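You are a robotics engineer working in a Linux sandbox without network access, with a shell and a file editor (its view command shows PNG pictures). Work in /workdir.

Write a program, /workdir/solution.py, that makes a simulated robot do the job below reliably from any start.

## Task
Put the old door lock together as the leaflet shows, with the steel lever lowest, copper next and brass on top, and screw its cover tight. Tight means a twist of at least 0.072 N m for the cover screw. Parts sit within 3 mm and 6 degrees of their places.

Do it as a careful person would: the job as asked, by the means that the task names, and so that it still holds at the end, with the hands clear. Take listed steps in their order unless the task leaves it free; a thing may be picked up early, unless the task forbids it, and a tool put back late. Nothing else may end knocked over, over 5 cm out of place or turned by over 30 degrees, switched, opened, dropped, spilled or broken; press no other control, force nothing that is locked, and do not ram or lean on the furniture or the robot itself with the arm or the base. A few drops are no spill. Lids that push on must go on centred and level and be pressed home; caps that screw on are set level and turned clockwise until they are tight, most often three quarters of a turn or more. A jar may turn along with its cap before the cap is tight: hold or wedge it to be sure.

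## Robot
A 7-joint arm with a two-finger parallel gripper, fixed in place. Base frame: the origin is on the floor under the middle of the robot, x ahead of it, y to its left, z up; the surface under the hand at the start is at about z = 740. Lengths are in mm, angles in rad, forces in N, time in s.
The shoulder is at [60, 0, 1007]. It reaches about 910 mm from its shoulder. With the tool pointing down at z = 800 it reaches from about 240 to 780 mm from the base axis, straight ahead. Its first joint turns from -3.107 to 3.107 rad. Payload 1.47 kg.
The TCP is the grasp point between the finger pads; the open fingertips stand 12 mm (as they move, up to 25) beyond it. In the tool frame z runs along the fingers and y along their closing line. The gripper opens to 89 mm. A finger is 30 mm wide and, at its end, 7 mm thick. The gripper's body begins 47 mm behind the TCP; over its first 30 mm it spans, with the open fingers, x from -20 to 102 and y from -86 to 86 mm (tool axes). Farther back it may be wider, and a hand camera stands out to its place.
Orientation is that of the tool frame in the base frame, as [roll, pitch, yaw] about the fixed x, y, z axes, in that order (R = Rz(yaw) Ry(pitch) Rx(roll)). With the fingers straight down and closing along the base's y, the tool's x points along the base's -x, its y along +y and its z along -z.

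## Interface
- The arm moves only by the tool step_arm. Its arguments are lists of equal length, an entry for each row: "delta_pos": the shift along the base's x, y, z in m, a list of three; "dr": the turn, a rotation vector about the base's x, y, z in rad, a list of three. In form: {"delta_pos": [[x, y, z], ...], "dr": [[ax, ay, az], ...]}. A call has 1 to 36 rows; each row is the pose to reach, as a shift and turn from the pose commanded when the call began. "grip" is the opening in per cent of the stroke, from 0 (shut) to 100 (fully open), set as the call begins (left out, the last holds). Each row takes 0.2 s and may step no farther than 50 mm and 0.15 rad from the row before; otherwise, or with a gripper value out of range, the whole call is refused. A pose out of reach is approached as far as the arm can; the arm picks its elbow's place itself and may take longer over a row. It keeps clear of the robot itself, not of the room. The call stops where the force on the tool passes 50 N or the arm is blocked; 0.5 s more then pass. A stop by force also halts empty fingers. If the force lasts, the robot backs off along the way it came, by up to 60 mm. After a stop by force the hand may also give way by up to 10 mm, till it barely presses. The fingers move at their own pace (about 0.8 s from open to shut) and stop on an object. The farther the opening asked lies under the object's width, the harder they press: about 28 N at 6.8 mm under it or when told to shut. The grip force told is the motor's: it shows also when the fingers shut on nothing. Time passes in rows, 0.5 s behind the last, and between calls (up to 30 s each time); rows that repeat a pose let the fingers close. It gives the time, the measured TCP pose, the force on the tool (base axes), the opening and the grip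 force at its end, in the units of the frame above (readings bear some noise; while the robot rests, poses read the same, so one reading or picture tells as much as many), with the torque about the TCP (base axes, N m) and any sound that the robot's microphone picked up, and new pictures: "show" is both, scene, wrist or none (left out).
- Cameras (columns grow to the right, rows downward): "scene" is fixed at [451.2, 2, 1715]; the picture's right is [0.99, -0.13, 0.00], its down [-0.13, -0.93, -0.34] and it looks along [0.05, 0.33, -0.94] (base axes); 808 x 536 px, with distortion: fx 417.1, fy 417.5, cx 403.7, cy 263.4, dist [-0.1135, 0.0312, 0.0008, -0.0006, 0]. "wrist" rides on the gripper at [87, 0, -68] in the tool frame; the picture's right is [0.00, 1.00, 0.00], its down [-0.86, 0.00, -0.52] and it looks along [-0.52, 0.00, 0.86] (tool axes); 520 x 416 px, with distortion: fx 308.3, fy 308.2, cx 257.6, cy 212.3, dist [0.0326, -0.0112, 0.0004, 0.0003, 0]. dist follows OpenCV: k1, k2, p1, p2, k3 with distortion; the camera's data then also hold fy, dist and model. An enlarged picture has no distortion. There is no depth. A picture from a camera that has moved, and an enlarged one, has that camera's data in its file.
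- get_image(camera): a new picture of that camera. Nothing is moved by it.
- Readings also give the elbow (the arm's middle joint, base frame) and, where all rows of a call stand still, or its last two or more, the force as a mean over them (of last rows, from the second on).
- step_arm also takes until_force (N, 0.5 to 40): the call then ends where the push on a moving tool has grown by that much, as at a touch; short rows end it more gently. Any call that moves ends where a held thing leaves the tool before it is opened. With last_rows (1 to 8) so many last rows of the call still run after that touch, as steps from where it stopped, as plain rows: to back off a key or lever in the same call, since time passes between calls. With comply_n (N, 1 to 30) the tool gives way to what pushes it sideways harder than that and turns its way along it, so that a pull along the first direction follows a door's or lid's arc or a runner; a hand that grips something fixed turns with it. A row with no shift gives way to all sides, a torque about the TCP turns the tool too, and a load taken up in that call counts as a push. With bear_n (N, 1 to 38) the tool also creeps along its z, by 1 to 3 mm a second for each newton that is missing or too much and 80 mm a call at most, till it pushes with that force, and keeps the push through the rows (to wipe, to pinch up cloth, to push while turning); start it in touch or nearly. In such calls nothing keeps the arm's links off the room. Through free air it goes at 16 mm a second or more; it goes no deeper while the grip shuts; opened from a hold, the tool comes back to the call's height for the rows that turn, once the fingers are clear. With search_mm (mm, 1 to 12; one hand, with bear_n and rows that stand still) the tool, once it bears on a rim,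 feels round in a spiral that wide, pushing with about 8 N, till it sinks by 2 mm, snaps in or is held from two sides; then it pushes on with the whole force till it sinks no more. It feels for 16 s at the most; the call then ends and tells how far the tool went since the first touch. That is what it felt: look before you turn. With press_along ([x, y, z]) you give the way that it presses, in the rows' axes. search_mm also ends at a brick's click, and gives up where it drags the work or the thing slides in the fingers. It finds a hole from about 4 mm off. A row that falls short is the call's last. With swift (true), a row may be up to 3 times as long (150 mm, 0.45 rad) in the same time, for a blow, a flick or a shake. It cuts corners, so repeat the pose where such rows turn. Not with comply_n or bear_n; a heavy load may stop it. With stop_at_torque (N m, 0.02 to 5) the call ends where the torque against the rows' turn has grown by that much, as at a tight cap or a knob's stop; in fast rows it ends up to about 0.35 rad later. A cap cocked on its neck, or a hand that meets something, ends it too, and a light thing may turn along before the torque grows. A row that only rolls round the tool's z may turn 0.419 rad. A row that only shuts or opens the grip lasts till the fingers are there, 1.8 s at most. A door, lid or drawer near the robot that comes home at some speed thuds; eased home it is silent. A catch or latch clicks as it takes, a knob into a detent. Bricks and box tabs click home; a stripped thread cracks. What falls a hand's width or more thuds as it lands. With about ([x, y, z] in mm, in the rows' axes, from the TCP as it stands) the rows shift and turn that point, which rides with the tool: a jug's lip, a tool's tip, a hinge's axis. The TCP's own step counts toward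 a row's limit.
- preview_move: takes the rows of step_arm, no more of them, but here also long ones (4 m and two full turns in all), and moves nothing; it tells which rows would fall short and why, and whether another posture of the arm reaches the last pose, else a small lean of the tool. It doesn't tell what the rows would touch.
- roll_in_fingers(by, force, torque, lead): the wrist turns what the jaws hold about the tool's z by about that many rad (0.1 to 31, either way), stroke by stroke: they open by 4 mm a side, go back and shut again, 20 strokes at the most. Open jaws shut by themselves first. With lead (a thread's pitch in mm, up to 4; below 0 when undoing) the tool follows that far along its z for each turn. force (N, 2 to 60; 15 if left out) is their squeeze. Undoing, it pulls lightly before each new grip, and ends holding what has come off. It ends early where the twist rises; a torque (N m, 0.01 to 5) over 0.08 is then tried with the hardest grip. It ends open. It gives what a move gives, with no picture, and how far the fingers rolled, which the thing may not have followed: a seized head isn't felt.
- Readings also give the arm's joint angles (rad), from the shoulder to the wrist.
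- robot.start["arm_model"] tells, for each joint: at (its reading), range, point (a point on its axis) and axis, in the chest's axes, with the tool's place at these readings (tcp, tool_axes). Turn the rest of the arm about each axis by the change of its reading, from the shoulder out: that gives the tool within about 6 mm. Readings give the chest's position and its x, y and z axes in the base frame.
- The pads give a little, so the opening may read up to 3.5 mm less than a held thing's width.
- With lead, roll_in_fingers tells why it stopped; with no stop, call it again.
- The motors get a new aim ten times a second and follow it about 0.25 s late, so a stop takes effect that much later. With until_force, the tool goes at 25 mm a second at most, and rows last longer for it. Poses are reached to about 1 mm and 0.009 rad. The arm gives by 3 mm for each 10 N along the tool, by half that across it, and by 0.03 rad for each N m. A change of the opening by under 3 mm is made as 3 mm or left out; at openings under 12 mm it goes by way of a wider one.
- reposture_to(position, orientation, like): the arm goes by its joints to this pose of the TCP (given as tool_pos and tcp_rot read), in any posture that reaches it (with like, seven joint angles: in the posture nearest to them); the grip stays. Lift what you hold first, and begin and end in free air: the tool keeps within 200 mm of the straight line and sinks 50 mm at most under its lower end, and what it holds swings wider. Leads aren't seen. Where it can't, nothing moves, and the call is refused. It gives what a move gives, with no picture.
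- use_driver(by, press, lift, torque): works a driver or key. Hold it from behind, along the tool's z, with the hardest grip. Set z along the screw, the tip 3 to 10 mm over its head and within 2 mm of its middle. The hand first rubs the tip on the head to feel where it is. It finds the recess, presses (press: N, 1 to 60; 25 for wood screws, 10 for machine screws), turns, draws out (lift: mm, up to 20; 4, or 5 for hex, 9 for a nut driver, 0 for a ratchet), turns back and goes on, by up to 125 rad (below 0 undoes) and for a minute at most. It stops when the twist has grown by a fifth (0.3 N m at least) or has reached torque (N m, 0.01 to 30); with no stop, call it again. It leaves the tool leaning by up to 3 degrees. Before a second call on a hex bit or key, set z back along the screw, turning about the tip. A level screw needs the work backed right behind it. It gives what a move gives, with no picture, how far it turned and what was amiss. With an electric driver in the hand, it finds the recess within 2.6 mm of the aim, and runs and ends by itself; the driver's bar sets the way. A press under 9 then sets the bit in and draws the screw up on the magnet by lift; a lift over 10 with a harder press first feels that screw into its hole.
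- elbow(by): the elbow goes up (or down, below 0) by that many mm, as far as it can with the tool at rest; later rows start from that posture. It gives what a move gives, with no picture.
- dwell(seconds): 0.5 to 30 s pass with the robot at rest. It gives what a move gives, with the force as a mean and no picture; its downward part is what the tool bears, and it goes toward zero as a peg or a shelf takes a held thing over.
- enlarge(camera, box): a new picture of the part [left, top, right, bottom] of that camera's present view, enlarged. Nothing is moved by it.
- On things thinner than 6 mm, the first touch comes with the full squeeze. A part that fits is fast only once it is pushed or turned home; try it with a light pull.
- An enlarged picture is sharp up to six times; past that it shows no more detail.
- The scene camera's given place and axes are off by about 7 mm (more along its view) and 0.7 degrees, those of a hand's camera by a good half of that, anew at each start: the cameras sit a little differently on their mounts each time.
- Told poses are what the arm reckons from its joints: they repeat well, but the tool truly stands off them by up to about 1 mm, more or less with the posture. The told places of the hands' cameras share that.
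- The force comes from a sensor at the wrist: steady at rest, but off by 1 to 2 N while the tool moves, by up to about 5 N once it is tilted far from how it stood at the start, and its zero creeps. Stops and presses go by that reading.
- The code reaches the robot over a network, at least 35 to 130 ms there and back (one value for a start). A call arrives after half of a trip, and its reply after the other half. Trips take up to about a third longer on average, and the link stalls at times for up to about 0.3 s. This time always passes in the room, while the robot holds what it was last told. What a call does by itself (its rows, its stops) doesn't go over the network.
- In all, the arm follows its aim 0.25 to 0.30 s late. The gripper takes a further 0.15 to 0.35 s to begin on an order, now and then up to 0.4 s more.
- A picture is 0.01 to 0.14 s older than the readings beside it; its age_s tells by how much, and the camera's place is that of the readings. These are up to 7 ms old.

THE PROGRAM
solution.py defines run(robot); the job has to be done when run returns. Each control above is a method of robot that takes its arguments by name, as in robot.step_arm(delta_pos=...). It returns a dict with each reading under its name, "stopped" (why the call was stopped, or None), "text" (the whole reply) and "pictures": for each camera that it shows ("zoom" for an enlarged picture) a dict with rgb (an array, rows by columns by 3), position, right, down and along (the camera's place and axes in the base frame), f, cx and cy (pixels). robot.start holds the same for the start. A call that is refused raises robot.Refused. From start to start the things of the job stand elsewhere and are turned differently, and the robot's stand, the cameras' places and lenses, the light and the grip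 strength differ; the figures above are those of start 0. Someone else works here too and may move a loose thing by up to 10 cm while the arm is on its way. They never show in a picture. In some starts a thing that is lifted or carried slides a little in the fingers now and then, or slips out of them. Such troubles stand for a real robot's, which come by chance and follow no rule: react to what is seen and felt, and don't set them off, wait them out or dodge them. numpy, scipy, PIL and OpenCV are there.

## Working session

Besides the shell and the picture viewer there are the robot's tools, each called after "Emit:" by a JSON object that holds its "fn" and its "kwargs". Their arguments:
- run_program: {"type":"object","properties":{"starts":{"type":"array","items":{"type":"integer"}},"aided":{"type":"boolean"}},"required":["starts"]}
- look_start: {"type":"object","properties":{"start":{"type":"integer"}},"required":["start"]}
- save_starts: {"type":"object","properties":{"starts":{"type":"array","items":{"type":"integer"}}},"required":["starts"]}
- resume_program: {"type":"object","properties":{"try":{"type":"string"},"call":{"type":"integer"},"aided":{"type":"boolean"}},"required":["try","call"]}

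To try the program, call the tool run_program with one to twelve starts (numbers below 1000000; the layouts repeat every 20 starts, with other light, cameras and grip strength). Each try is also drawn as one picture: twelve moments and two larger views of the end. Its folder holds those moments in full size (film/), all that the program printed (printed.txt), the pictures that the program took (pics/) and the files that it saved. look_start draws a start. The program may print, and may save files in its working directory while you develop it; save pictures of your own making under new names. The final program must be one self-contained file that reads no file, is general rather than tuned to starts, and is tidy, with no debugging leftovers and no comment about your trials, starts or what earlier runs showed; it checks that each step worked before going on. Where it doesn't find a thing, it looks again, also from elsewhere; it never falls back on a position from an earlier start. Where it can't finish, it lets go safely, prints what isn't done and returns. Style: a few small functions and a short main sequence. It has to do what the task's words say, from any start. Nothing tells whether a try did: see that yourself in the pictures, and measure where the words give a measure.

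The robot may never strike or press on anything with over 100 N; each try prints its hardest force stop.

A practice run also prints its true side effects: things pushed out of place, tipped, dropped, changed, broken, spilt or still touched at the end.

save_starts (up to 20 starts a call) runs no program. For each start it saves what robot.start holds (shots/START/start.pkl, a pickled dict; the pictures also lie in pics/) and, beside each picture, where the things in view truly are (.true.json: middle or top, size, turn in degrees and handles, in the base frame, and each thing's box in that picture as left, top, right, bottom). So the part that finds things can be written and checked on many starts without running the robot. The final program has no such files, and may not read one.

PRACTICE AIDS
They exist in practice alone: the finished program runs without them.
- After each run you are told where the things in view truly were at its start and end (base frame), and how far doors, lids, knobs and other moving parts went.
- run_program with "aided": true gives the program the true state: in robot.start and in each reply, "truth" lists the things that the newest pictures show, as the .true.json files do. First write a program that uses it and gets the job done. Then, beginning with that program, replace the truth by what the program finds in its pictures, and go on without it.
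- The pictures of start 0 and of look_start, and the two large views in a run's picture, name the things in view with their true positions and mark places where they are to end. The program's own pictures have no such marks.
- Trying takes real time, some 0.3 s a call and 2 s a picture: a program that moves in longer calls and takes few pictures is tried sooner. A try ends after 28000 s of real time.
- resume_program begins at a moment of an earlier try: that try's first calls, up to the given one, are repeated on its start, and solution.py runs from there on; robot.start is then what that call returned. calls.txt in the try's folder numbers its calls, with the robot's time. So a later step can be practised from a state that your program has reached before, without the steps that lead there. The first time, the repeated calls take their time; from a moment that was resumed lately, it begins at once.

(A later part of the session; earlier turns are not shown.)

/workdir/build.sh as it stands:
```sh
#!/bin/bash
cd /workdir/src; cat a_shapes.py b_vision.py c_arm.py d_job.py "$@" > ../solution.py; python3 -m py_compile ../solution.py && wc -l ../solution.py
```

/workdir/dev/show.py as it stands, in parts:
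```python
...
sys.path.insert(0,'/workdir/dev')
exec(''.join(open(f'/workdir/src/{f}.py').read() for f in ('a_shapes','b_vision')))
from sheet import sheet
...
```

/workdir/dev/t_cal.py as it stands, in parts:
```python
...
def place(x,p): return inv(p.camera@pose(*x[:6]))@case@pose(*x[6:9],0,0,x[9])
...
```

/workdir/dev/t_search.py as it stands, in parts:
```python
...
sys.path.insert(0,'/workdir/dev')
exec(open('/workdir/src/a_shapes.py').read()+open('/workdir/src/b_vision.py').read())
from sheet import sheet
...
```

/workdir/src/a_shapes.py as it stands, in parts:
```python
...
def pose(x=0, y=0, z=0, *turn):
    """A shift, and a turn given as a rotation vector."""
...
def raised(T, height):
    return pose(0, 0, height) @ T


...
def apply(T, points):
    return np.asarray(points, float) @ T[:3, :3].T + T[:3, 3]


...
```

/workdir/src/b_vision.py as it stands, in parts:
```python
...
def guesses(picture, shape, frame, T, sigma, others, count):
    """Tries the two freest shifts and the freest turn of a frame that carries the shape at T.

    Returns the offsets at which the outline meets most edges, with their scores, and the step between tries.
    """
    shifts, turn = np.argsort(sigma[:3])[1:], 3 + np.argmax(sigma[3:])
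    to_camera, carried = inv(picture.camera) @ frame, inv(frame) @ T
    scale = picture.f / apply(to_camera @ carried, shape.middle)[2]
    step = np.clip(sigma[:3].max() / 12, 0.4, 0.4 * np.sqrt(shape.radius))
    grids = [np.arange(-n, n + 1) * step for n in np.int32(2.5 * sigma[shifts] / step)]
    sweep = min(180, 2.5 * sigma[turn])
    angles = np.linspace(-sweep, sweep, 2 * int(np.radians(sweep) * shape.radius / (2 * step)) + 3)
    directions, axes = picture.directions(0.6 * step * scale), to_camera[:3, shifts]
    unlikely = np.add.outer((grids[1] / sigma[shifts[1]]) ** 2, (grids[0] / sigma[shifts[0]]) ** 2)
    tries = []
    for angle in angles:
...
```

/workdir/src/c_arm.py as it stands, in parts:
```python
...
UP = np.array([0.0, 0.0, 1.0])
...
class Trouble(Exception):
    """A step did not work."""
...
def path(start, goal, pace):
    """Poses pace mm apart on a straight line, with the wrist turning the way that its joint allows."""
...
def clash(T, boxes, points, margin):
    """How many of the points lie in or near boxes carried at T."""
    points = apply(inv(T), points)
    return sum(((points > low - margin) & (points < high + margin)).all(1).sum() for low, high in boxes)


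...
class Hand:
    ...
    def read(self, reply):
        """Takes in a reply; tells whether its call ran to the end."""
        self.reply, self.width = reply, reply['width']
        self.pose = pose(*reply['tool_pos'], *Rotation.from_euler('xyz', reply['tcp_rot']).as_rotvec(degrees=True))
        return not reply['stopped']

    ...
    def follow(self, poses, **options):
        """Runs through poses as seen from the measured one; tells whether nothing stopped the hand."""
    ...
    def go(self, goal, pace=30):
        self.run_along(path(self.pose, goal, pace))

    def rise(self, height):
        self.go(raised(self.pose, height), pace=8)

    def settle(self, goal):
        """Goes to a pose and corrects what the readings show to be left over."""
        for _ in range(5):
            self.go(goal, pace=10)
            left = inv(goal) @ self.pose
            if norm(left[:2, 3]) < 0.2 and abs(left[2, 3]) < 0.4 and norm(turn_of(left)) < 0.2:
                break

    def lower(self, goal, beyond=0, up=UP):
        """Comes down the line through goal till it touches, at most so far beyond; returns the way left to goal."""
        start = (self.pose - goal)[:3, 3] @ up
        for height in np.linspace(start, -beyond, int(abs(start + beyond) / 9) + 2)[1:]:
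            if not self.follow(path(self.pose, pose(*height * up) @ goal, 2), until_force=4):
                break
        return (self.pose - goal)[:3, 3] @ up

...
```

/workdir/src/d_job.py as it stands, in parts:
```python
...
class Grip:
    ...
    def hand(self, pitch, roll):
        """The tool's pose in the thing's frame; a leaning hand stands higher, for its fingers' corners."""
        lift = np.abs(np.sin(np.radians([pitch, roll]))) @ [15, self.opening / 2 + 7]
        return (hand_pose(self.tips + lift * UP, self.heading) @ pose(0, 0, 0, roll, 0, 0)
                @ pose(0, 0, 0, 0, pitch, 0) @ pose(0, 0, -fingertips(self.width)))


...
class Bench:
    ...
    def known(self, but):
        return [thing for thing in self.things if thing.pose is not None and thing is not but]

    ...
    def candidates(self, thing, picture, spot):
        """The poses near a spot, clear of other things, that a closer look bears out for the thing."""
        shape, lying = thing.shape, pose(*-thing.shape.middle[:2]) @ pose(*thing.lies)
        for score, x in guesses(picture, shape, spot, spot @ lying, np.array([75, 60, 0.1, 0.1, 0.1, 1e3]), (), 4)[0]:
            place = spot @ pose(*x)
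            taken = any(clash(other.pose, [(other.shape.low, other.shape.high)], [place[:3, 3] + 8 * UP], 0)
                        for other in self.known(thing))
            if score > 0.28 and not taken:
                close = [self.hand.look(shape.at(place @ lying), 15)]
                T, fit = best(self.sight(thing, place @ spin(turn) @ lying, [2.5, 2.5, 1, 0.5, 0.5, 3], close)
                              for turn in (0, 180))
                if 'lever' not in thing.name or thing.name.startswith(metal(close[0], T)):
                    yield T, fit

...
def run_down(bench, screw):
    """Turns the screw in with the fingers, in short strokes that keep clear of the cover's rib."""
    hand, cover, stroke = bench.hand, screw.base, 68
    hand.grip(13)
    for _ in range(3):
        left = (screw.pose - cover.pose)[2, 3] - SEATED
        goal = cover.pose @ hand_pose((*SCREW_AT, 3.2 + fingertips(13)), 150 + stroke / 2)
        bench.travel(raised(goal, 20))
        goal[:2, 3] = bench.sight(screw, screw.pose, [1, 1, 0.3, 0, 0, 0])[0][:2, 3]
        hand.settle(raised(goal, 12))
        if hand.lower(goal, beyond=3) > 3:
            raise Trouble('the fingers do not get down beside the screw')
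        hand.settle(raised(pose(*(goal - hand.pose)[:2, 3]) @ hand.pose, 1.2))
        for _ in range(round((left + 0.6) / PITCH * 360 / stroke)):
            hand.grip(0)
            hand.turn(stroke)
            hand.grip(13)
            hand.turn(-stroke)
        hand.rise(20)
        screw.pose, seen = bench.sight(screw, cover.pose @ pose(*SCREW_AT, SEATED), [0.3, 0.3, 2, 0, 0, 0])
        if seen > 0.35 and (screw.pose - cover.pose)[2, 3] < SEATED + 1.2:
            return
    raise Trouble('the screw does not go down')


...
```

```bash
cd /workdir
python3 - <<'E'
def sub(p,*pairs):
    s=open(p).read()
    for a,b in pairs:
        assert s.count(a)==1,(a,s.count(a))
        s=s.replace(a,b)
    open(p,'w').write(s)
sub('src/b_vision.py',("scale = picture.f / apply(to_camera @ carried, shape.middle)[2]","scale = picture.f / max(apply(to_camera @ carried, shape.middle)[2], 50)"))
sub('src/c_arm.py',("        self.go(raised(self.pose, height), pace=8)\n","        goal = raised(self.pose, height)\n        self.follow(path(self.pose, goal, 8) + [goal] * 2)\n"))
sub('src/d_job.py',("""            place = spot @ pose(*x)
            taken = any(clash(other.pose, [(other.shape.low, other.shape.high)], [place[:3, 3] + 8 * UP], 0)
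                        for other in self.known(thing))
""","""            place = spot @ pose(*x)
            middle = apply(place @ lying, [shape.middle])
            taken = any(clash(other.pose, [(other.shape.low, other.shape.high)], middle, 0) for other in self.known(thing))
"""),("""        if hand.lower(goal, beyond=3) > 3:
            raise Trouble('the fingers do not get down beside the screw')
        hand.settle(raised(pose(*(goal - hand.pose)[:2, 3]) @ hand.pose, 1.2))
""","""        touch = hand.lower(goal, beyond=3)
        if touch > 3:
            raise Trouble('the fingers do not get down beside the screw')
        hand.settle(raised(goal, touch + 1.2))
"""))
E
cat > dev/sub.py <<'E'
def sub(p,*pairs):
    s=open('/workdir/src/'+p+'.py').read()
    for a,b in pairs:
        assert s.count(a)==1,(a,s.count(a))
        s=s.replace(a,b)
    open('/workdir/src/'+p+'.py','w').write(s)
E
./build.sh debug.py; python3 -c "import solution"
```

```text
1022 ../solution.py
```

Emit:
{"fn": "run_program", "kwargs": {"starts": [0,4]}}

```text
start 0: the program ran to its end; ended at 1741 s after 1074 calls; force stops 0; side effects: none; picture: runs/014_start0/film.png
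truly, at the start (base frame, mm): latch bolt middle [450.0, 659.0, 747.0], turned -43.0 degrees; dead bolt middle [300.0, 596.0, 748.0], turned -42.0 degrees; spindle hub middle [585.0, 406.0, 750.0], turned -23.0 degrees; steel lever middle [219.0, 481.0, 755.0], turned -45.0 degrees; copper lever middle [258.0, 520.0, 755.0], turned -45.0 degrees; brass lever middle [179.0, 441.0, 755.0], turned -45.0 degrees; lock cover middle [526.0, 131.0, 748.0], turned -48.0 degrees; knob rose middle [656.0, 323.0, 744.0], turned -17.0 degrees; door knob middle [668.0, 194.0, 781.0], turned -45.0 degrees; door key middle [612.0, 251.0, 777.0], turned -45.0 degrees; cover screw middle [566.0, 297.0, 766.0], turned -45.0 degrees; cross screwdriver middle [319.0, 300.0, 755.0], turned 136.0 degrees
truly, at the end (base frame, mm): latch bolt middle [417.0, 432.0, 768.0], turned -45.0 degrees; dead bolt middle [402.0, 382.0, 769.0], turned -45.0 degrees; lock cover middle [428.0, 379.0, 785.0], turned -45.0 degrees; knob rose middle [472.0, 377.0, 785.0], turned 6.0 degrees; door knob middle [472.0, 377.0, 801.0], turned -44.0 degrees; door key middle [401.0, 346.0, 794.0], turned -45.0 degrees; cover screw middle [409.0, 410.0, 774.0], turned -88.0 degrees; cross screwdriver middle [319.0, 301.0, 755.0], turned 136.0 degrees; leaflet middle [715.0, 508.0, 873.0], turned -38.0 degrees
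0.  60.] moved [-0.02  0.28 -0.5 ] [ 0.12  0.01 -0.53] 0.3s
      [294] KNOB fit 0.53 at [299.  39.  59.] moved [-0.08 -0.51 -0.95] [-0.96 -0.02 -0.39] 0.4s
      [295] KNOB fit 0.54 at [299.  39.  59.] moved [ 0.01 -0.01 -0.02] [-0.01  0.02 -0.21] 0.1s
   held [-0.52 -0.08  0.97] [ 0.   -0.96  0.6 ] t 1672.3 F [0.7, 0.6, -2.0] M [-0.09, 0.12, 0.03] w 49.9
== put knob 1672.3
      [296] KNOB fit 0.49 at [31. 32. 76.] moved [-0.26  0.74  0.74] [ 1.1  -0.02 -0.42] 0.4s
      [297] KNOB fit 0.51 at [31. 32. 76.] moved [-0.24  0.88  0.87] [ 1.27 -0.   -0.36] 0.6s
      [298] KNOB fit 0.51 at [31. 32. 76.] moved [-0.01 -0.03 -0.01] [-0.06  0.   -0.23] 0.2s
   held [ 0.86 -0.24 -0.85] [-0.01  1.2   0.59] t 1677.5 F [0.5, 0.6, -2.0] M [-0.09, 0.09, 0.03] w 49.9
      [299] COVER fit 0.55 at [-0.  1. 24.] moved [-0.    0.14  0.09] [ 0.03 -0.03  0.01] 0.3s
   lowered 0.54 [0.25 0.2 ] t 1691.8 F [0.7, 0.5, 0.1] M [-0.09, 0.12, 0.02] w 49.9
   check
      [300] KNOB fit 0.60 at [32. 31. 41.] moved [0.01 0.04 0.69] [ 0.22  0.31 -0.05] 0.5s
== pick key 1695.8
   plan (0, 0, 48) lean [ 0. -0.  0.] roll 113 clash [0, 0]
      [301] KEY fit 0.72 at [221.  40.  16.] moved [-1.34  0.34  0.05] [-0.    0.02  0.05] 0.3s
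      [302] KEY fit 0.78 at [220.  41.  16.] moved [-0.15  0.1  -0.02] [-0.    0.   -0.01] 0.2s
   lowered 0.46 [-1.07  0.03] t 1711.5 F [1.1, 0.3, -0.2] M [-0.06, 0.17, 0.03] w 13.2
      [303] KEY fit 0.61 at [220.  41.  57.] moved [0.3  0.22 0.1 ] [-0.19 -0.3  -0.33] 0.1s
      [304] KEY fit 0.64 at [220.  41.  57.] moved [0.32 0.18 0.1 ] [-0.08 -0.18 -0.01] 0.3s
      [305] KEY fit 0.65 at [220.  41.  57.] moved [ 0.02  0.03 -0.01] [-0.1  -0.11 -0.02] 0.1s
   held [-0.34  0.2  -0.09] [ 0.18 -0.29  0.03] t 1716.1 F [1.1, 0.4, -0.7] M [-0.06, 0.19, 0.03] w 4.1
== put key 1716.1
      [306] KEY fit 0.44 at [  4. -42.  60.] moved [-0.01 -0.2   0.13] [-0.02  0.38  0.05] 0.2s
      [307] KEY fit 0.43 at [  4. -42.  61.] moved [-0.22 -0.07  0.93] [ 0.04  4.73 -0.1 ] 0.3s
      [308] KEY fit 0.45 at [  4. -42.  60.] moved [ 0. -0.  0.] [0.02 0.14 0.07] 0.1s
   held [ 0.01 -0.2  -0.13] [-0.    0.51 -0.12] t 1720.1 F [0.7, 0.2, -0.6] M [-0.04, 0.12, 0.03] w 4.1
      [309] COVER fit 0.67 at [-0.  1. 25.] moved [-0.13 -0.06  0.27] [ 0.04 -0.03 -0.06] 0.3s
   lowered -1.03 [-0.21 -0.14] t 1732.5 F [0.4, -0.3, -0.2] M [-0.02, 0.08, 0.04] w 4.1
   check
      [310] KEY fit 0.73 at [  3. -41.  34.] moved [-0.15 -0.08 -0.15] [0.22 0.02 0.11] 0.2s
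The lock is put together.

start 4: the program ran to its end; ended at 476 s after 269 calls; force stops 0; side effects: none; picture: runs/014_start4/film.png
truly, at the start (base frame, mm): latch bolt middle [693.0, 211.0, 747.0], turned -93.0 degrees; dead bolt middle [636.0, 192.0, 748.0], turned -82.0 degrees; spindle hub middle [698.0, -226.0, 750.0], turned -57.0 degrees; steel lever middle [495.0, 185.0, 755.0], turned -90.0 degrees; copper lever middle [557.0, 185.0, 755.0], turned -89.0 degrees; brass lever middle [438.0, 185.0, 755.0], turned -90.0 degrees; lock cover middle [471.0, -289.0, 748.0], turned -78.0 degrees; knob rose middle [789.0, -243.0, 744.0], turned -80.0 degrees; door knob middle [610.0, -335.0, 781.0], turned -90.0 degrees; door key middle [610.0, -255.0, 777.0], turned -90.0 degrees; cover screw middle [610.0, -190.0, 766.0], turned -90.0 degrees; cross screwdriver middle [433.0, -53.0, 755.0], turned 91.0 degrees; acorn finial middle [455.0, 425.0, 778.0], turned -90.0 degrees; end post middle [585.0, 425.0, 820.0], turned -90.0 degrees; acorn finial middle [515.0, 425.0, 778.0], turned -90.0 degrees; leaflet middle [836.0, 39.0, 873.0], turned -90.0 degrees
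truly, at the end (base frame, mm): latch bolt middle [600.0, 11.0, 768.0], turned -90.0 degrees; dead bolt middle [554.0, -15.0, 769.0], turned -90.0 degrees; spindle hub middle [600.0, -67.0, 771.0], turned 90.0 degrees; lock cover middle [570.0, -35.0, 785.0], turned -90.0 degrees; knob rose middle [789.0, -243.0, 744.0], turned -80.0 degrees; door knob middle [610.0, -335.0, 781.0], turned -90.0 degrees; door key middle [610.0, -255.0, 777.0], turned -90.0 degrees; cover screw middle [579.0, 1.0, 779.0], turned -92.0 degrees; cross screwdriver middle [433.0, -53.0, 755.0], turned 91.0 degrees; leaflet middle [836.0, 39.0, 873.0], turned -90.0 degrees; end post middle [585.0, 425.0, 820.0], turned -90.0 degrees
[ 0.  0. -0.] [-0.  0. -0.] 0.4s
   held [-0.35  0.05 -0.31] [ 0.03  0.05 -0.04] t 395.4 F [0.1, -0.4, -3.8] M [0.06, 0.05, 0.01] w 8.1
      [143] CASE fit 0.64 at [0. 0. 1.] moved [0.38 0.2  0.11] [0.   0.18 0.07] 0.7s
   lowered 0.11 [-0.16  0.07] t 407.4 F [0.0, -0.3, -2.5] M [-0.02, 0.01, 0.01] w 8.1
   check
      [144] COVER fit 0.62 at [ 0.  0. 24.] moved [-0.07  0.14  0.05] [ 0.09 -0.1   0.13] 0.4s
== pick screw 411.7
   plan (0, 0, 15) lean [ 0. -0.  0.] roll 78 clash [0, 0]
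      [145] SCREW fit 0.71 at [156.  38.   5.] moved [-1.1   1.09 -0.02] [ 0.   -0.    0.01] 0.2s
      [146] SCREW fit 0.62 at [156.  38.   5.] moved [0.25 0.25 0.02] [ 0. -0. -0.] 0.1s
   lowered -0.42 [ 0.01 -0.22] t 423.6 F [0.0, -0.6, 0.2] M [0.08, 0.0, 0.01] w 17.7
      [147] SCREW fit 0.70 at [156.  38.  46.] moved [-0.08 -0.71  0.13] [-0.2  -0.43 -0.  ] 0.1s
      [148] SCREW fit 0.72 at [157.  37.  45.] moved [ 0.37 -0.92 -0.36] [-0.73 -1.31  0.01] 0.2s
      [149] SCREW fit 0.75 at [157.  37.  45.] moved [ 0.02 -0.05  0.  ] [ 0.01 -0.07  0.  ] 0.1s
   held [-0.82 -0.65  0.36] [-0.06 -1.56 -0.01] t 428.0 F [0.2, -0.7, 0.0] M [0.1, 0.04, 0.01] w 8.7
== put screw 428.0
      [150] SCREW fit 0.62 at [-36.   9.  36.] moved [-0.   -0.12  0.01] [ 0.08 -0.    0.01] 0.1s
      [151] SCREW fit 0.62 at [-35.   9.  36.] moved [ 0.35 -0.29 -0.47] [0.2  0.24 0.01] 0.2s
      [152] SCREW fit 0.62 at [-35.   9.  36.] moved [ 0.02 -0.04  0.01] [0.09 0.02 0.  ] 0.1s
   held [-0.5  -0.1   0.44] [-0.12  0.38 -0.02] t 432.0 F [0.1, -0.6, 0.2] M [0.1, 0.03, 0.01] w 8.7
      [153] COVER fit 0.57 at [ 0.  1. 24.] moved [-0.04  0.78  0.06] [ 0.01 -0.01 -0.03] 0.3s
   lowered 9.78 [ 0.22 -0.11] t 441.7 F [-0.2, -0.4, 0.5] M [0.06, 0.02, 0.01] w 8.7
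   STOP stopped in row 10: it sank and bears again, or is held from two sides; the commanded pose is now the measured one t 448.0 F [0.8, -0.2, 1.0] M [0.1, -0.08, 0.02] w 8.7
   check
      [154] SCREW fit 0.69 at [-36.  10.  19.] moved [-0.02 -0.23  0.05] [-0.02 -0.04  0.  ] 0.1s
== run down 452.3
      [155] SCREW fit 0.64 at [-36.  10.  19.] moved [-0.19 -0.15 -0.01] [-0. -0.  0.] 0.1s
   lowered -0.42 [0.41 0.26] t 466.8 F [0.9, -0.3, 0.2] M [0.02, 0.14, 0.0] w 9.3
   STOP stopped in row 3: the held thing left the tool; the commanded pose is now the measured one t 467.6 F [-0.1, -0.2, 0.1] M [0.03, -0.01, 0.0] w 13.6
Not done: screw, rose, knob, key; stopped in row 3: the held thing left the tool; the commanded pose is now the measured one
```

```bash
cd /workdir; grep -v '^      \[' runs/014_start0/printed.txt | cut -c1-170 | head -230
```

```text
    guess CASE [(0.5, -4, -130)]
   lowered 5.72 [-0.2  -0.36] t 51.8 F [0.0, -0.4, 0.4] M [0.07, 0.0, 0.0] w 13.7
calibrated [427.4  378.6  761.21] -45.03 [ 7.42  4.13 -4.84] [ 0.23  0.18 -0.03]
  over [  0 170] 420
  over [-210  130] 300
    guess DRIVER [(0.45, 185, -53), (0.37, 115, -143), (0.36, 185, -41), (0.35, 119, -119)]
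    guess RACK [(0.29, 69, -139), (0.29, 69, -139), (0.26, 176, -20), (0.26, 176, -20)]
    guess COVER [(0.19, 3, -137), (0.18, 11, -141), (0.18, -19, -137), (0.17, 161, -129)]
    guess DEAD_BOLT [(0.42, -33, -66), (0.38, 125, -145), (0.36, 125, -119), (0.35, 185, -56)]
    guess LATCH [(0.45, 26, 83), (0.35, -18, -140), (0.32, 110, -88), (0.3, -13, -134)]
    guess LEVER16 [(0.41, -10, -148), (0.4, -13, -124), (0.37, 2, -126), (0.35, -2, -60)]
    colour copper [134.  63.  30.] [0.47 0.22]
    colour brass [93. 60. 30.] [0.65 0.32]
    colour copper [105.  59.  29.] [0.56 0.28]
    guess LEVER15 [(0.43, -13, -124), (0.42, -10, -147), (0.39, 2, -126), (0.37, 187, -60)]
    colour brass [95.5 60.  29.5] [0.63 0.31]
    colour copper [132.  62.  29.] [0.47 0.22]
    guess LEVER14 [(0.45, -13, -123), (0.43, -10, -147), (0.41, 186, -60), (0.41, -2, -60)]
    colour brass [103.5  64.5  33.5] [0.62 0.32]
    guess ROSE [(0.39, -82, -68), (0.38, -79, -68), (0.38, -82, -68), (0.38, -82, -68)]
    guess HUB [(0.27, -20, -124), (0.27, -20, -124), (0.26, 120, -93), (0.26, -22, -122)]
  over [-210  -70] 300
    guess DRIVER [(0.39, 119, 90), (0.37, 119, 49), (0.36, 119, 69), (0.36, 180, -57)]
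    guess RACK [(0.3, 172, -20), (0.3, 176, -20), (0.3, 32, -102), (0.3, 32, -102)]
    guess COVER [(0.19, 3, -11), (0.18, 90, 15), (0.18, -31, 7), (0.18, -7, -11)]
    guess LEVER16 [(0.59, -10, -5), (0.47, -10, 50), (0.42, -10, -60), (0.37, 124, 37)]
    colour steel [136. 128. 115.] [0.94 0.85]
    colour brass [121.  94.  44.] [0.78 0.36]
    guess LEVER14 [(0.6, -10, -5), (0.45, -10, -60), (0.41, -10, 50), (0.39, 123, 31)]
    colour steel [147. 138. 124.] [0.94 0.84]
    guess ROSE [(0.32, -18, 23), (0.32, -18, 23), (0.31, -18, 23), (0.31, -18, 23)]
    guess HUB [(0.3, 20, -4), (0.29, 20, -4), (0.28, 20, -4), (0.27, 22, -4)]
  over [   0 -140] 300
    guess DRIVER [(0.63, -20, 8), (0.5, 4, 69), (0.46, 0, 69), (0.46, 0, 53)]
    guess RACK [(0.45, -4, 45), (0.45, -4, 45), (0.36, -61, 32), (0.36, -61, 32)]
    guess COVER [(0.19, -23, 121), (0.17, 27, 86), (0.16, -94, 7), (0.16, -23, 62)]
    guess ROSE [(0.33, 58, 11), (0.33, 58, 11), (0.33, 58, 11), (0.32, 58, 11)]
    guess HUB [(0.35, 4, 95), (0.34, 6, 95), (0.31, 4, 97), (0.3, 4, 97)]
  over [240 -90] 300
    guess RACK [(0.4, -8, 131), (0.4, -8, 131), (0.34, -32, 131), (0.33, -32, 69)]
    guess COVER [(0.45, 3, -15), (0.33, 3, -15), (0.29, 3, -11), (0.22, 3, -15)]
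    guess ROSE [(0.32, -2, -56), (0.32, -2, -56), (0.31, -2, -56), (0.31, -2, -56)]
    guess HUB [(0.33, 36, 14), (0.33, 36, 14), (0.31, 36, 14), (0.3, 36, 14)]
  over [240 130] 300
    guess ROSE [(0.79, -42, -7), (0.78, -42, -7), (0.78, -42, -7), (0.78, -42, -7)]
    guess HUB [(0.4, -148, 0), (0.4, -148, 0), (0.35, -40, -6), (0.34, -40, -6)]
  found screwdriver (array([320., 299., 752.]), -44)
  found hub (array([584., 406., 750.]), 157)
  found dead bolt (array([300., 596., 748.]), -42)
  found latch bolt (array([449., 659., 748.]), -44)
  found steel lever (array([219., 481., 756.]), -45)
  found copper lever (array([258., 520., 756.]), -45)
  found brass lever (array([179., 441., 756.]), -45)
  found cover (array([525., 132., 749.]), -48)
  found screw (array([567., 296., 766.]), -45)
  found rose (array([655., 323., 746.]), -157)
  found knob (array([669., 193., 781.]), -45)
  found key (array([613., 250., 777.]), -45)
== pick hub 138.9
   plan (0, 2, 5) lean [-0. -0.  0.] roll -148 clash [0, 0]
   lowered -0.04 [ 0.36 -0.31] t 160.2 F [0.5, -0.2, 0.2] M [0.05, 0.08, 0.01] w 30.7
   held [ 0.56  0.39 -0.25] [ 0.22  0.24 -0.03] t 164.6 F [0.3, -0.3, -0.6] M [0.06, 0.05, 0.01] w 22.1
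== put hub 164.6
   held [ 0.95 -1.35 -0.07] [ 0.12 -0.02  0.01] t 171.8 F [0.1, -0.1, -0.1] M [0.02, 0.01, 0.01] w 22.1
   lowered 0.74 [ 0.41 -0.37] t 184.1 F [-0.1, -0.4, 0.3] M [0.04, 0.02, 0.01] w 22.1
   check
== pick dead bolt 188.3
   plan (3, 0, -1) lean [ 0. -0.  0.] roll 75 clash [0, 0]
  over [-244.   63.] 300
    guess DEAD_BOLT [(0.4, 49, 46), (0.34, 39, -62), (0.32, 6, -62), (0.3, -9, -62)]
  found dead bolt (array([369., 594., 748.]), -77)
Trying the dead bolt again: it was no longer where it had been seen
== pick dead bolt 209.4
   plan (3, 0, -1) lean [ 0. -0.  0.] roll 45 clash [0, 0]
   lowered 0.39 [-0.72 -0.5 ] t 223.7 F [0.4, -0.2, 0.2] M [0.05, 0.06, 0.02] w 29.3
   held [ 0.07 -0.26  0.03] [-0.02  0.03  0.6 ] t 228.3 F [0.0, -0.3, -1.5] M [0.01, 0.01, 0.02] w 19.9
== put dead bolt 228.3
   held [-0.33  0.5  -0.11] [-0.02  0.02  0.13] t 233.0 F [0.3, -0.9, -1.1] M [0.1, 0.01, 0.02] w 19.9
   lowered 0.32 [0.06 0.38] t 246.3 F [0.6, -0.4, -0.8] M [0.05, 0.01, 0.05] w 19.9
   check
== pick latch bolt 250.6
   plan (-20, 0, 1) lean [18. -0.  0.] roll 79 clash [0, 0]
   lowered 1.44 [-0.2   1.23] t 264.3 F [1.2, -1.0, 0.0] M [0.16, 0.16, 0.09] w 27.6
   held [ 1.93  0.07 -1.44] [0.17 0.45 0.42] t 268.7 F [0.3, -0.3, -0.9] M [0.06, 0.06, 0.04] w 19.2
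== put latch bolt 268.7
   held [-1.7   0.03  1.22] [-0.25 -0.37 -0.09] t 273.5 F [0.1, -0.2, -0.7] M [0.03, 0.03, 0.03] w 19.2
   lowered 1.13 [0.04 0.81] t 286.1 F [0.1, -0.5, 0.4] M [0.06, 0.05, 0.03] w 19.2
== pick latch bolt 290.3
   plan (11, 0, 2) lean [ 0. -0.  0.] roll 94 clash [0, 0]
   lowered 1.12 [-0.02  0.61] t 302.7 F [0.3, 0.0, 0.1] M [0.0, 0.05, 0.03] w 15.1
   held [0.16 0.96 0.08] [ 0.18 -0.15  0.09] t 307.3 F [0.4, -0.7, -0.8] M [0.11, 0.04, 0.03] w 6.0
== put latch bolt 307.3
   held [ 0.07 -0.07  0.06] [ 0.12 -0.01 -0.  ] t 311.0 F [0.6, -0.4, -0.6] M [0.06, 0.07, 0.03] w 6.0
   lowered 4.27 [-0.26  0.47] t 323.0 F [-0.1, -1.0, 0.3] M [0.05, 0.04, 0.03] w 6.0
   check
== pick steel lever 327.2
   plan (-25, -0.7999999999999998, -1.5) lean [ 0. -0.  0.] roll 70 clash [0, 0]
   lowered 0.16 [ 0.36 -0.14] t 338.6 F [0.1, -0.2, 0.1] M [0.04, 0.03, 0.03] w 34.8
   held [-0.02  0.09  0.08] [-0.   -0.11 -0.21] t 343.2 F [0.3, -0.1, -0.6] M [0.02, 0.05, 0.03] w 25.7
== put steel lever 343.2
   held [ 0.03  0.1  -0.16] [-0.05  0.12 -0.06] t 347.4 F [0.6, -0.1, -0.3] M [0.03, 0.09, 0.03] w 25.7
   lowered 1.15 [-0.31  0.12] t 359.4 F [0.5, 0.0, 0.4] M [0.06, 0.08, 0.02] w 25.7
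   check
== pick copper lever 363.6
   plan (-25, -1.3499999999999996, -1.5) lean [ 0. -0.  0.] roll 72 clash [0, 0]
   lowered -0.25 [0.38 0.34] t 375.4 F [0.5, -0.1, 0.2] M [0.03, 0.07, 0.03] w 35.5
   held [-0.35  0.7   0.47] [-0.03 -0.07 -0.03] t 380.0 F [0.5, -0.9, -0.6] M [0.14, 0.07, 0.03] w 26.9
== put copper lever 380.0
   held [ 0.43  0.39 -0.08] [-0.19  0.02 -0.1 ] t 384.2 F [0.3, 0.1, -0.4] M [-0.01, 0.05, 0.03] w 26.9
   lowered 0.23 [0.29 0.41] t 395.6 F [0.2, -0.5, 0.5] M [0.01, 0.05, 0.02] w 26.9
   check
== pick brass lever 399.8
   plan (-25, -2.0, -1.5) lean [ 0. -0.  0.] roll 68 clash [0, 0]
   lowered -0.13 [0.61 0.17] t 411.7 F [0.4, 0.1, -0.1] M [0.0, 0.06, 0.03] w 36.7
   held [-0.08  0.43 -0.39] [-0.03 -0.17  0.17] t 416.1 F [0.3, -0.2, -0.2] M [0.03, 0.05, 0.03] w 28.1
== put brass lever 416.1
   held [0.12 0.05 0.06] [-0.07  0.04 -0.02] t 420.4 F [0.5, -0.3, -0.4] M [0.05, 0.07, 0.04] w 28.1
   lowered 0.91 [ 0.52 -0.15] t 431.3 F [-0.5, 0.0, 0.5] M [-0.03, -0.04, 0.02] w 28.1
   check
== pick cover 435.3
   plan (0, -4.5, 5) lean [ 0. -0.  0.] roll 118 clash [0, 0]
   lowered -0.24 [-0.06 -0.2 ] t 448.5 F [0.4, 0.3, 0.3] M [-0.02, 0.07, 0.03] w 16.1
   held [0.35 0.85 0.12] [ 0.21 -0.    0.03] t 452.9 F [0.1, 0.0, -3.8] M [-0.01, 0.04, 0.03] w 7.9
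== put cover 452.9
   held [-0.22 -0.19 -0.29] [-0.01  0.03  0.02] t 458.7 F [0.4, 0.1, -3.8] M [-0.03, 0.09, 0.03] w 7.9
   lowered -0.04 [0.04 0.09] t 470.6 F [0.4, 0.1, -2.8] M [-0.06, 0.07, 0.03] w 7.9
   check
== pick screw 474.8
   plan (0, 0, 15) lean [ 0. -0.  0.] roll 77 clash [0, 0]
   lowered -0.06 [-0.02 -0.02] t 486.3 F [0.5, -0.1, 0.2] M [0.03, 0.08, 0.03] w 17.5
   held [-0.96 -0.03  1.16] [-0.   -2.27  0.01] t 490.9 F [0.5, -0.1, -0.3] M [0.02, 0.09, 0.03] w 8.9
== put screw 490.9
   held [ 1.18  0.27 -1.55] [-0.02 -0.31 -0.02] t 494.8 F [0.6, 0.1, 0.2] M [0.0, 0.09, 0.04] w 8.9
   lowered 0.27 [-0.38  0.11] t 504.9 F [0.6, 0.0, 0.5] M [-0.04, 0.05, 0.04] w 8.9
   check
== run down 508.9
   lowered -0.59 [ 0.27 -0.06] t 523.1 F [-0.1, -0.3, 0.5] M [0.01, 0.02, 0.03] w 13.7
== pick screwdriver 861.4
   plan (148, 0, -13) lean [ 0. 55. -0.] roll 101 clash [0, 0]
   lowered -0.11 [ 0.05 -0.27] t 878.0 F [0.2, 0.2, 0.4] M [-0.04, -0.04, 0.06] w 41.5
   held [ 1.07 -0.09 -0.68] [-0.09  0.38  0.48] t 882.6 F [0.3, 0.1, -0.3] M [-0.08, -0.07, 0.07] w 33.6
== sweep 882.6
   held [-1.54  0.78  0.73] [-0.   -1.52  0.03] t 890.8 F [0.4, 0.3, -1.5] M [-0.01, 0.01, 0.0] w 33.6
   held [-0.22  0.16 -0.44] [ 0.01  0.12 -0.03] t 898.8 F [0.4, 0.3, -1.2] M [-0.01, 0.04, 0.0] w 33.6
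   lowered -1.75 [0.86 0.39] t 909.3 F [0.4, 0.3, 0.0] M [-0.01, 0.05, 0.0] w 33.6
   turn 6 tip [ 0.26  0.36 18.04] t 910.5 F [-1.4, -1.7, 8.2] M [-0.26, 0.11, -0.02] w 33.6 [0.176, 0.017, 0.827, 2.224, -0.808, 0.653, -1.717]
   turn 6 tip [ 0.34  0.76 18.04] t 911.7 F [0.0, -1.7, 8.3] M [-0.27, 0.05, -0.01] w 33.6 [0.208, 0.066, 0.841, 2.169, -0.853, 0.771, -1.583]
   turn 6 tip [ 0.55  1.02 17.97] t 912.9 F [-0.9, -2.0, 8.0] M [-0.31, -0.04, -0.01] w 33.6 [0.241, 0.117, 0.845, 2.11, -0.869, 0.88, -1.487]
   turn 6 tip [ 0.75  1.   18.4 ] t 914.1 F [-0.1, -1.4, 6.4] M [-0.25, 0.02, -0.02] w 33.6 [0.281, 0.171, 0.841, 2.051, -0.883, 0.988, -1.381]
   turn 6 tip [ 0.79  1.12 18.17] t 915.3 F [0.2, -1.6, 8.4] M [-0.19, 0.02, 0.01] w 33.6 [0.332, 0.227, 0.831, 1.988, -0.895, 1.098, -1.279]
   turn 6 tip [ 1.24  1.29 18.03] t 916.5 F [0.1, -1.2, 6.5] M [-0.23, -0.05, -0.01] w 33.6 [0.377, 0.284, 0.815, 1.915, -0.89, 1.199, -1.201]
   turn 6 tip [ 1.26  1.17 18.2 ] t 917.7 F [0.2, -1.3, 6.7] M [-0.27, -0.02, -0.02] w 33.6 [0.424, 0.339, 0.796, 1.841, -0.885, 1.293, -1.124]
   turn 6 tip [ 1.28  1.38 18.44] t 918.9 F [0.1, -1.1, 6.0] M [-0.27, -0.03, -0.02] w 33.6 [0.473, 0.394, 0.771, 1.763, -0.876, 1.386, -1.044]
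   turn 6 tip [ 1.49  1.32 18.13] t 920.1 F [0.4, -1.9, 6.6] M [-0.34, 0.03, -0.03] w 33.6 [0.517, 0.447, 0.747, 1.681, -0.86, 1.47, -0.977]
   turn 6 tip [ 1.54  1.31 18.17] t 921.3 F [0.5, -1.0, 5.9] M [-0.25, -0.05, -0.03] w 33.6 [0.559, 0.494, 0.723, 1.606, -0.845, 1.545, -0.899]
   turn 6 tip [ 1.48  1.42 18.03] t 922.5 F [0.2, -1.0, 5.8] M [-0.23, 0.01, -0.03] w 33.1 [0.597, 0.548, 0.696, 1.517, -0.82, 1.618, -0.841]
   turn 6 tip [ 1.32  1.66 17.32] t 923.8 F [0.6, -0.8, 6.4] M [-0.18, 0.03, -0.02] w 33.1 [0.63, 0.592, 0.67, 1.44, -0.798, 1.679, -0.77]
   turn 6 tip [ 1.03  1.91 17.45] t 925.0 F [0.5, -1.0, 6.9] M [-0.25, 0.02, -0.02] w 33.1 [0.665, 0.639, 0.644, 1.353, -0.773, 1.744, -0.707]
   turn 6 tip [ 1.35  1.86 17.3 ] t 926.2 F [0.5, -0.9, 7.1] M [-0.3, -0.06, 0.02] w 33.1 [0.691, 0.689, 0.618, 1.258, -0.744, 1.806, -0.648]
   turn 6 tip [ 1.46  1.95 17.25] t 927.4 F [0.7, -1.4, 5.1] M [-0.18, 0.0, 0.05] w 33.1 [0.721, 0.738, 0.592, 1.164, -0.716, 1.868, -0.585]
   turn 6 tip [ 1.58  2.15 17.22] t 928.6 F [0.6, -0.8, 7.0] M [-0.24, -0.05, 0.1] w 33.1 [0.745, 0.791, 0.567, 1.061, -0.684, 1.927, -0.529]
   turn 6 tip [ 2.02  2.1  17.27] t 929.8 F [0.9, -1.3, 7.6] M [-0.29, 0.03, 0.12] w 33.1 [0.768, 0.838, 0.541, 0.967, -0.651, 1.981, -0.461]
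   turn 6 tip [ 1.85  2.01 17.31] t 931.0 F [1.4, -1.3, 6.1] M [-0.31, 0.04, 0.09] w 33.1 [0.784, 0.887, 0.518, 0.866, -0.616, 2.033, -0.403]
   turn 6 tip [ 2.23  1.95 17.21] t 932.2 F [1.2, -1.7, 6.2] M [-0.24, -0.09, 0.25] w 33.1 [0.801, 0.941, 0.497, 0.757, -0.583, 2.087, -0.34]
   turn 0 tip [ 2.07  2.21 17.19] t 933.4 F [1.3, -1.5, 7.8] M [-0.27, -0.09, 0.14] w 33.1 [0.801, 0.939, 0.497, 0.759, -0.581, 2.087, -0.335]
   turn 6 tip [ 2.22  2.06 17.32] t 934.6 F [1.1, -1.7, 5.8] M [-0.3, -0.13, 0.28] w 33.1 [0.831, 1.018, 0.468, 0.6, -0.553, 2.161, -0.286]
   turn 0 tip [ 2.59  2.05 17.32] t 935.8 F [1.1, -1.2, 7.8] M [-0.26, -0.15, 0.25] w 33.1 [0.827, 1.011, 0.469, 0.613, -0.552, 2.155, -0.283]
== put screwdriver 937.5
   held [ 0.17 -1.76 -0.51] [ 0.17 -0.75 -0.7 ] t 939.6 F [0.3, -0.1, -1.0] M [0.03, 0.01, -0.01] w 33.1
   lowered 171.98 [152.64 170.25] t 1040.7 F [0.1, 0.1, -0.8] M [-0.03, -0.03, 0.03] w 33.1
   held [ 0.06 -0.09  0.43] [-0.13 -3.19 -0.18] t 1055.3 F [0.6, 0.2, -0.8] M [-0.05, 0.03, 0.03] w 33.1
   lowered 134.28 [106.15 160.  ] t 1137.4 F [0.5, 0.1, -0.7] M [-0.04, -0.01, 0.05] w 33.1
   held [ 0.77  0.27 -1.46] [-0.21  2.22  0.13] t 1150.8 F [0.4, 0.2, -1.4] M [-0.03, 0.05, 0.06] w 33.1
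   lowered 100.89 [ 64.01 149.28] t 1207.6 F [0.6, -0.1, -0.8] M [-0.03, 0.01, 0.05] w 33.1
Trying the screwdriver again: it does not go in
   held [ 0.42 -0.19  0.25] [ 0.47 -0.49 -1.  ] t 1221.0 F [0.8, 0.0, -1.1] M [-0.02, 0.05, 0.06] w 33.1
== put screwdriver 1221.0
   held [-1.75  0.18  2.64] [ 0.1  -2.98 -0.41] t 1224.3 F [0.6, 0.0, -1.0] M [-0.02, 0.02, 0.05] w 33.1
   lowered 78.66 [ 49.   142.64] t 1267.5 F [0.9, 0.0, -0.8] M [-0.04, 0.02, 0.08] w 33.1
   held [ 0.11 -0.1  -1.47] [-0.16 -0.6  -0.29] t 1281.0 F [0.6, 0.2, -1.0] M [-0.04, 0.02, 0.08] w 33.1
   lowered 61.30 [ 32.02 136.78] t 1315.1 F [0.4, 0.0, -1.1] M [-0.02, 0.02, 0.06] w 33.1
   held [-0.01  0.07 -0.64] [-0.05  0.    0.06] t 1328.5 F [0.9, 0.2, -1.1] M [-0.03, 0.04, 0.11] w 33.1
   lowered 46.37 [ 16.96 132.39] t 1356.5 F [0.6, 0.0, -0.9] M [-0.03, 0.02, 0.09] w 33.1
== pick screwdriver 1379.5
   plan (148, 0, -13) lean [ 4.83 60.13 -0.  ] roll 116 clash [0, 0]
   lowered 11.42 [7.89 4.28] t 1393.6 F [0.5, 0.1, 0.0] M [-0.02, 0.03, 0.09] w 42.0
Trying the screwdriver again: something was in the way of the fingers
== pick screwdriver 1397.8
   plan (148, 0, -13) lean [ 0. 60. -0.] roll 113 clash [0, 1]
   lowered 0.42 [ 0.22 -0.47] t 1412.3 F [0.5, -0.1, 0.2] M [-0.01, 0.0, 0.05] w 42.0
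   held [-2.02 -0.03  0.5 ] [ 0.17 -1.56 -0.44] t 1416.7 F [0.6, 0.2, -0.9] M [-0.05, -0.02, 0.09] w 34.1
== put screwdriver 1416.7
   held [-2.15 -0.12  4.5 ] [ 0.13 -4.68 -0.19] t 1422.2 F [0.2, 0.1, -0.9] M [-0.05, -0.02, 0.07] w 34.1
   lowered 9.51 [ 8.27 -0.13] t 1434.3 F [0.2, 0.2, 0.4] M [-0.04, 0.01, 0.09] w 34.1
   STOP stopped in row 10: it sank and bears again, or is held from two sides; the commanded pose is now the measured one t 1437.2 F [-0.4, 0.2, 0.7] M [-0.05, -0.02, 0.0
   held [-0.23  0.03 -0.08] [0.06 0.2  0.02] t 1438.6 F [0.6, 0.3, -0.9] M [-0.06, 0.01, 0.13] w 34.1
   lowered 8.45 [7.32 0.09] t 1449.5 F [0.3, -0.2, 0.5] M [-0.02, 0.01, 0.06] w 34.1
   STOP stopped in row 10: it sank and bears again, or is held from two sides; the commanded pose is now the measured one t 1452.4 F [-0.2, 0.7, 0.1] M [0.02, 0.08, 0.1] 
   held [ 0.33 -0.03 -0.4 ] [0.02 1.18 0.18] t 1453.8 F [0.7, -0.1, -1.1] M [-0.01, 0.03, 0.09] w 34.1
   lowered 8.21 [ 7.41 -0.42] t 1463.4 F [0.4, 0.2, 0.7] M [-0.06, 0.05, 0.15] w 34.1
   STOP stopped in row 10: it sank and bears again, or is held from two sides; the commanded pose is now the measured one t 1466.4 F [-0.3, 0.9, 0.0] M [-0.02, 0.06, 0.12
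Trying the screwdriver again: it does not go in
   held [ 0.44 -0.09 -0.53] [-0.01  0.7   0.13] t 1467.8 F [0.5, 0.1, -1.0] M [-0.04, 0.01, 0.1] w 34.1
== put screwdriver 1467.8
   held [-0.5  -0.19 -0.06] [ 0.06 -0.3   0.05] t 1473.0 F [0.4, 0.2, -0.5] M [-0.1, -0.04, 0.1] w 34.1
   lowered 8.47 [7.41 0.45] t 1485.6 F [0.3, -0.2, 0.2] M [-0.01, 0.03, 0.07] w 34.1
   STOP stopped in row 10: it sank and bears again, or is held from two sides; the commanded pose is now the measured one t 1490.7 F [0.0, 0.7, 0.4] M [-0.02, 0.07, 0.13]
   held [-2.19 -0.05  5.9 ] [ 0.12 -2.49  0.07] t 1492.3 F [0.6, 0.4, -1.0] M [-0.07, 0.03, 0.13] w 34.1
   lowered 6.31 [5.45 0.32] t 1503.7 F [0.2, -0.1, 0.9] M [-0.08, -0.01, 0.1] w 34.1
   STOP stopped in row 10: it sank and bears again, or is held from two sides; the commanded pose is now the measured one t 1507.0 F [0.5, -0.1, 0.3] M [-0.02, 0.02, 0.08
   held [-1.24  0.17  0.85] [ 0.04 -2.27  0.11] t 1508.7 F [0.7, 0.3, -1.2] M [-0.05, 0.03, 0.13] w 34.1
   lowered 6.89 [ 6.34 -0.12] t 1520.6 F [0.1, -0.3, -0.2] M [-0.03, 0.01, 0.05] w 34.1
== pick screwdriver 1535.8
   plan (148, 0, -13) lean [ 0. 60. -0.] roll 101 clash [0, 0]
  over [ -23. -128.] 300
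    guess DRIVER [(0.65, 0, 0), (0.48, 20, 57), (0.47, 20, 57), (0.46, -148, 24)]
  found screwdriver (array([323., 302., 752.]), -44)
Trying the screwdriver again: it was no longer where it had been seen
== pick screwdriver 1559.1
   plan (148, 0, -13) lean [ 4.83 60.13 -0.  ] roll 106 clash [0, 6]
   lowered -0.31 [0.16 0.06] t 1579.3 F [0.1, 0.0, -0.1] M [-0.01, 0.02, 0.05] w 41.5
   held [ 1.18  0.56 -0.3 ] [ 0.17  0.8  -0.66] t 1584.1 F [0.7, 0.1, -0.9] M [-0.05, 0.03, 0.12] w 31.9
== put screwdriver 1584.1
   held [ 0.47 -0.09 -0.71] [ 0.07 -0.35 -0.23] t 1587.9 F [0.0, 0.3, -1.2] M [-0.04, 0.0, 0.07] w 31.9
   lowered 2.13 [1.73 0.58] t 1602.0 F [0.7, -0.3, -0.4] M [-0.03, 0.04, 0.11] w 31.9
   check
The screw is tight, at 0.22 N m.
== pick rose 1606.3
   plan (0, 6, -1) lean [-0. -0.  0.] roll -4 clash [0, 0]
   lowered 0.07 [-0.52 -0.15] t 1625.2 F [0.5, 0.4, -0.5] M [-0.07, 0.09, 0.03] w 55.2
```

```bash
cd /workdir; ls -la --time-style=full-iso runs/014_start0 runs/014_start4 | cut -c30-; ls runs/014_start0/pics | wc -l;  ls runs/014_start4/pics | wc -l; ls -l --time-style=full-iso runs/014_start0/pics | sed -n '2p;100p;200p;$p' | cut -c30-; head -5 runs/014_start0/calls.txt | cut -c1-200; for r in 007 008 009 010 011 012 013; do echo $r $(stat -c %y runs/${r}_start0/solution.py) $(stat -c %y runs/${r}_start0/film.png) $(wc -l < runs/${r}_start0/calls.txt) $(ls runs/${r}_start0/pics | wc -l) $(tail -1 runs/${r}_start0/calls.txt | cut -c1-40); done; grep -o '[0-9.]*s$' runs/014_start0/printed.txt | tr -d s | awk '{s+=$1} END {print s}'
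```

```text
 4096 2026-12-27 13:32:48.200435680 +0000 .
 4096 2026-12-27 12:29:42.748605680 +0000 ..
22825 1970-01-01 00:00:00.000000000 +0000 calls.txt
 4096 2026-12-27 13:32:47.976435690 +0000 film
68131 1970-01-01 00:00:00.000000000 +0000 film.png
16349 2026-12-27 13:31:11.784440010 +0000 log.pkl
12288 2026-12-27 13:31:06.305094948 +0000 pics
49133 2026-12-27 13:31:06.664440240 +0000 printed.txt
51292 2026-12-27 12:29:42.758176212 +0000 solution.py



4096 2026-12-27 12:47:38.733211292 +0000 .
4096 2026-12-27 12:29:42.748605680 +0000 ..
5418 1970-01-01 00:00:00.000000000 +0000 calls.txt
4096 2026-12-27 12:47:38.704557360 +0000 film
6362 1970-01-01 00:00:00.000000000 +0000 film.png
4889 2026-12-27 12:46:59.988559099 +0000 log.pkl
4096 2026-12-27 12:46:35.395601354 +0000 pics
3223 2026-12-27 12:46:49.328559578 +0000 printed.txt
1292 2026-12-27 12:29:42.054503300 +0000 solution.py
344
170
72 1970-01-01 00:00:00.000000000 +0000 000_scene.json
94 1970-01-01 00:00:00.000000000 +0000 090_zoom.json
97 1970-01-01 00:00:00.000000000 +0000 187_zoom.json
17 1970-01-01 00:00:00.000000000 +0000 991_zoom.png
1 3.3 s reposture_to
2 4.5 s step_arm
3 4.5 s enlarge
4 7.1 s enlarge
5 15.5 s step_arm
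007 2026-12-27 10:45:48.657996162 +0000 1970-01-01 00:00:00.000000000 +0000 260 188 260 410.3 s enlarge
008 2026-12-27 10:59:47.671378509 +0000 1970-01-01 00:00:00.000000000 +0000 335 166 335 529.5 s enlarge
009 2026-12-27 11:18:34.604659855 +0000 1970-01-01 00:00:00.000000000 +0000 400 24 400 736.0 s enlarge
010 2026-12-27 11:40:46.524737543 +0000 1970-01-01 00:00:00.000000000 +0000 444 26 444 778.9 s enlarge
011 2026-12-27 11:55:45.078599947 +0000 1970-01-01 00:00:00.000000000 +0000 469 30 469 880.1 s step_arm
012 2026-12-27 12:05:35.186046125 +0000 1970-01-01 00:00:00.000000000 +0000 412 18 412 747.0 s enlarge
013 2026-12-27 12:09:26.787048598 +0000 1970-01-01 00:00:00.000000000 +0000 500 88 500 824.3 s enlarge
132.7
```

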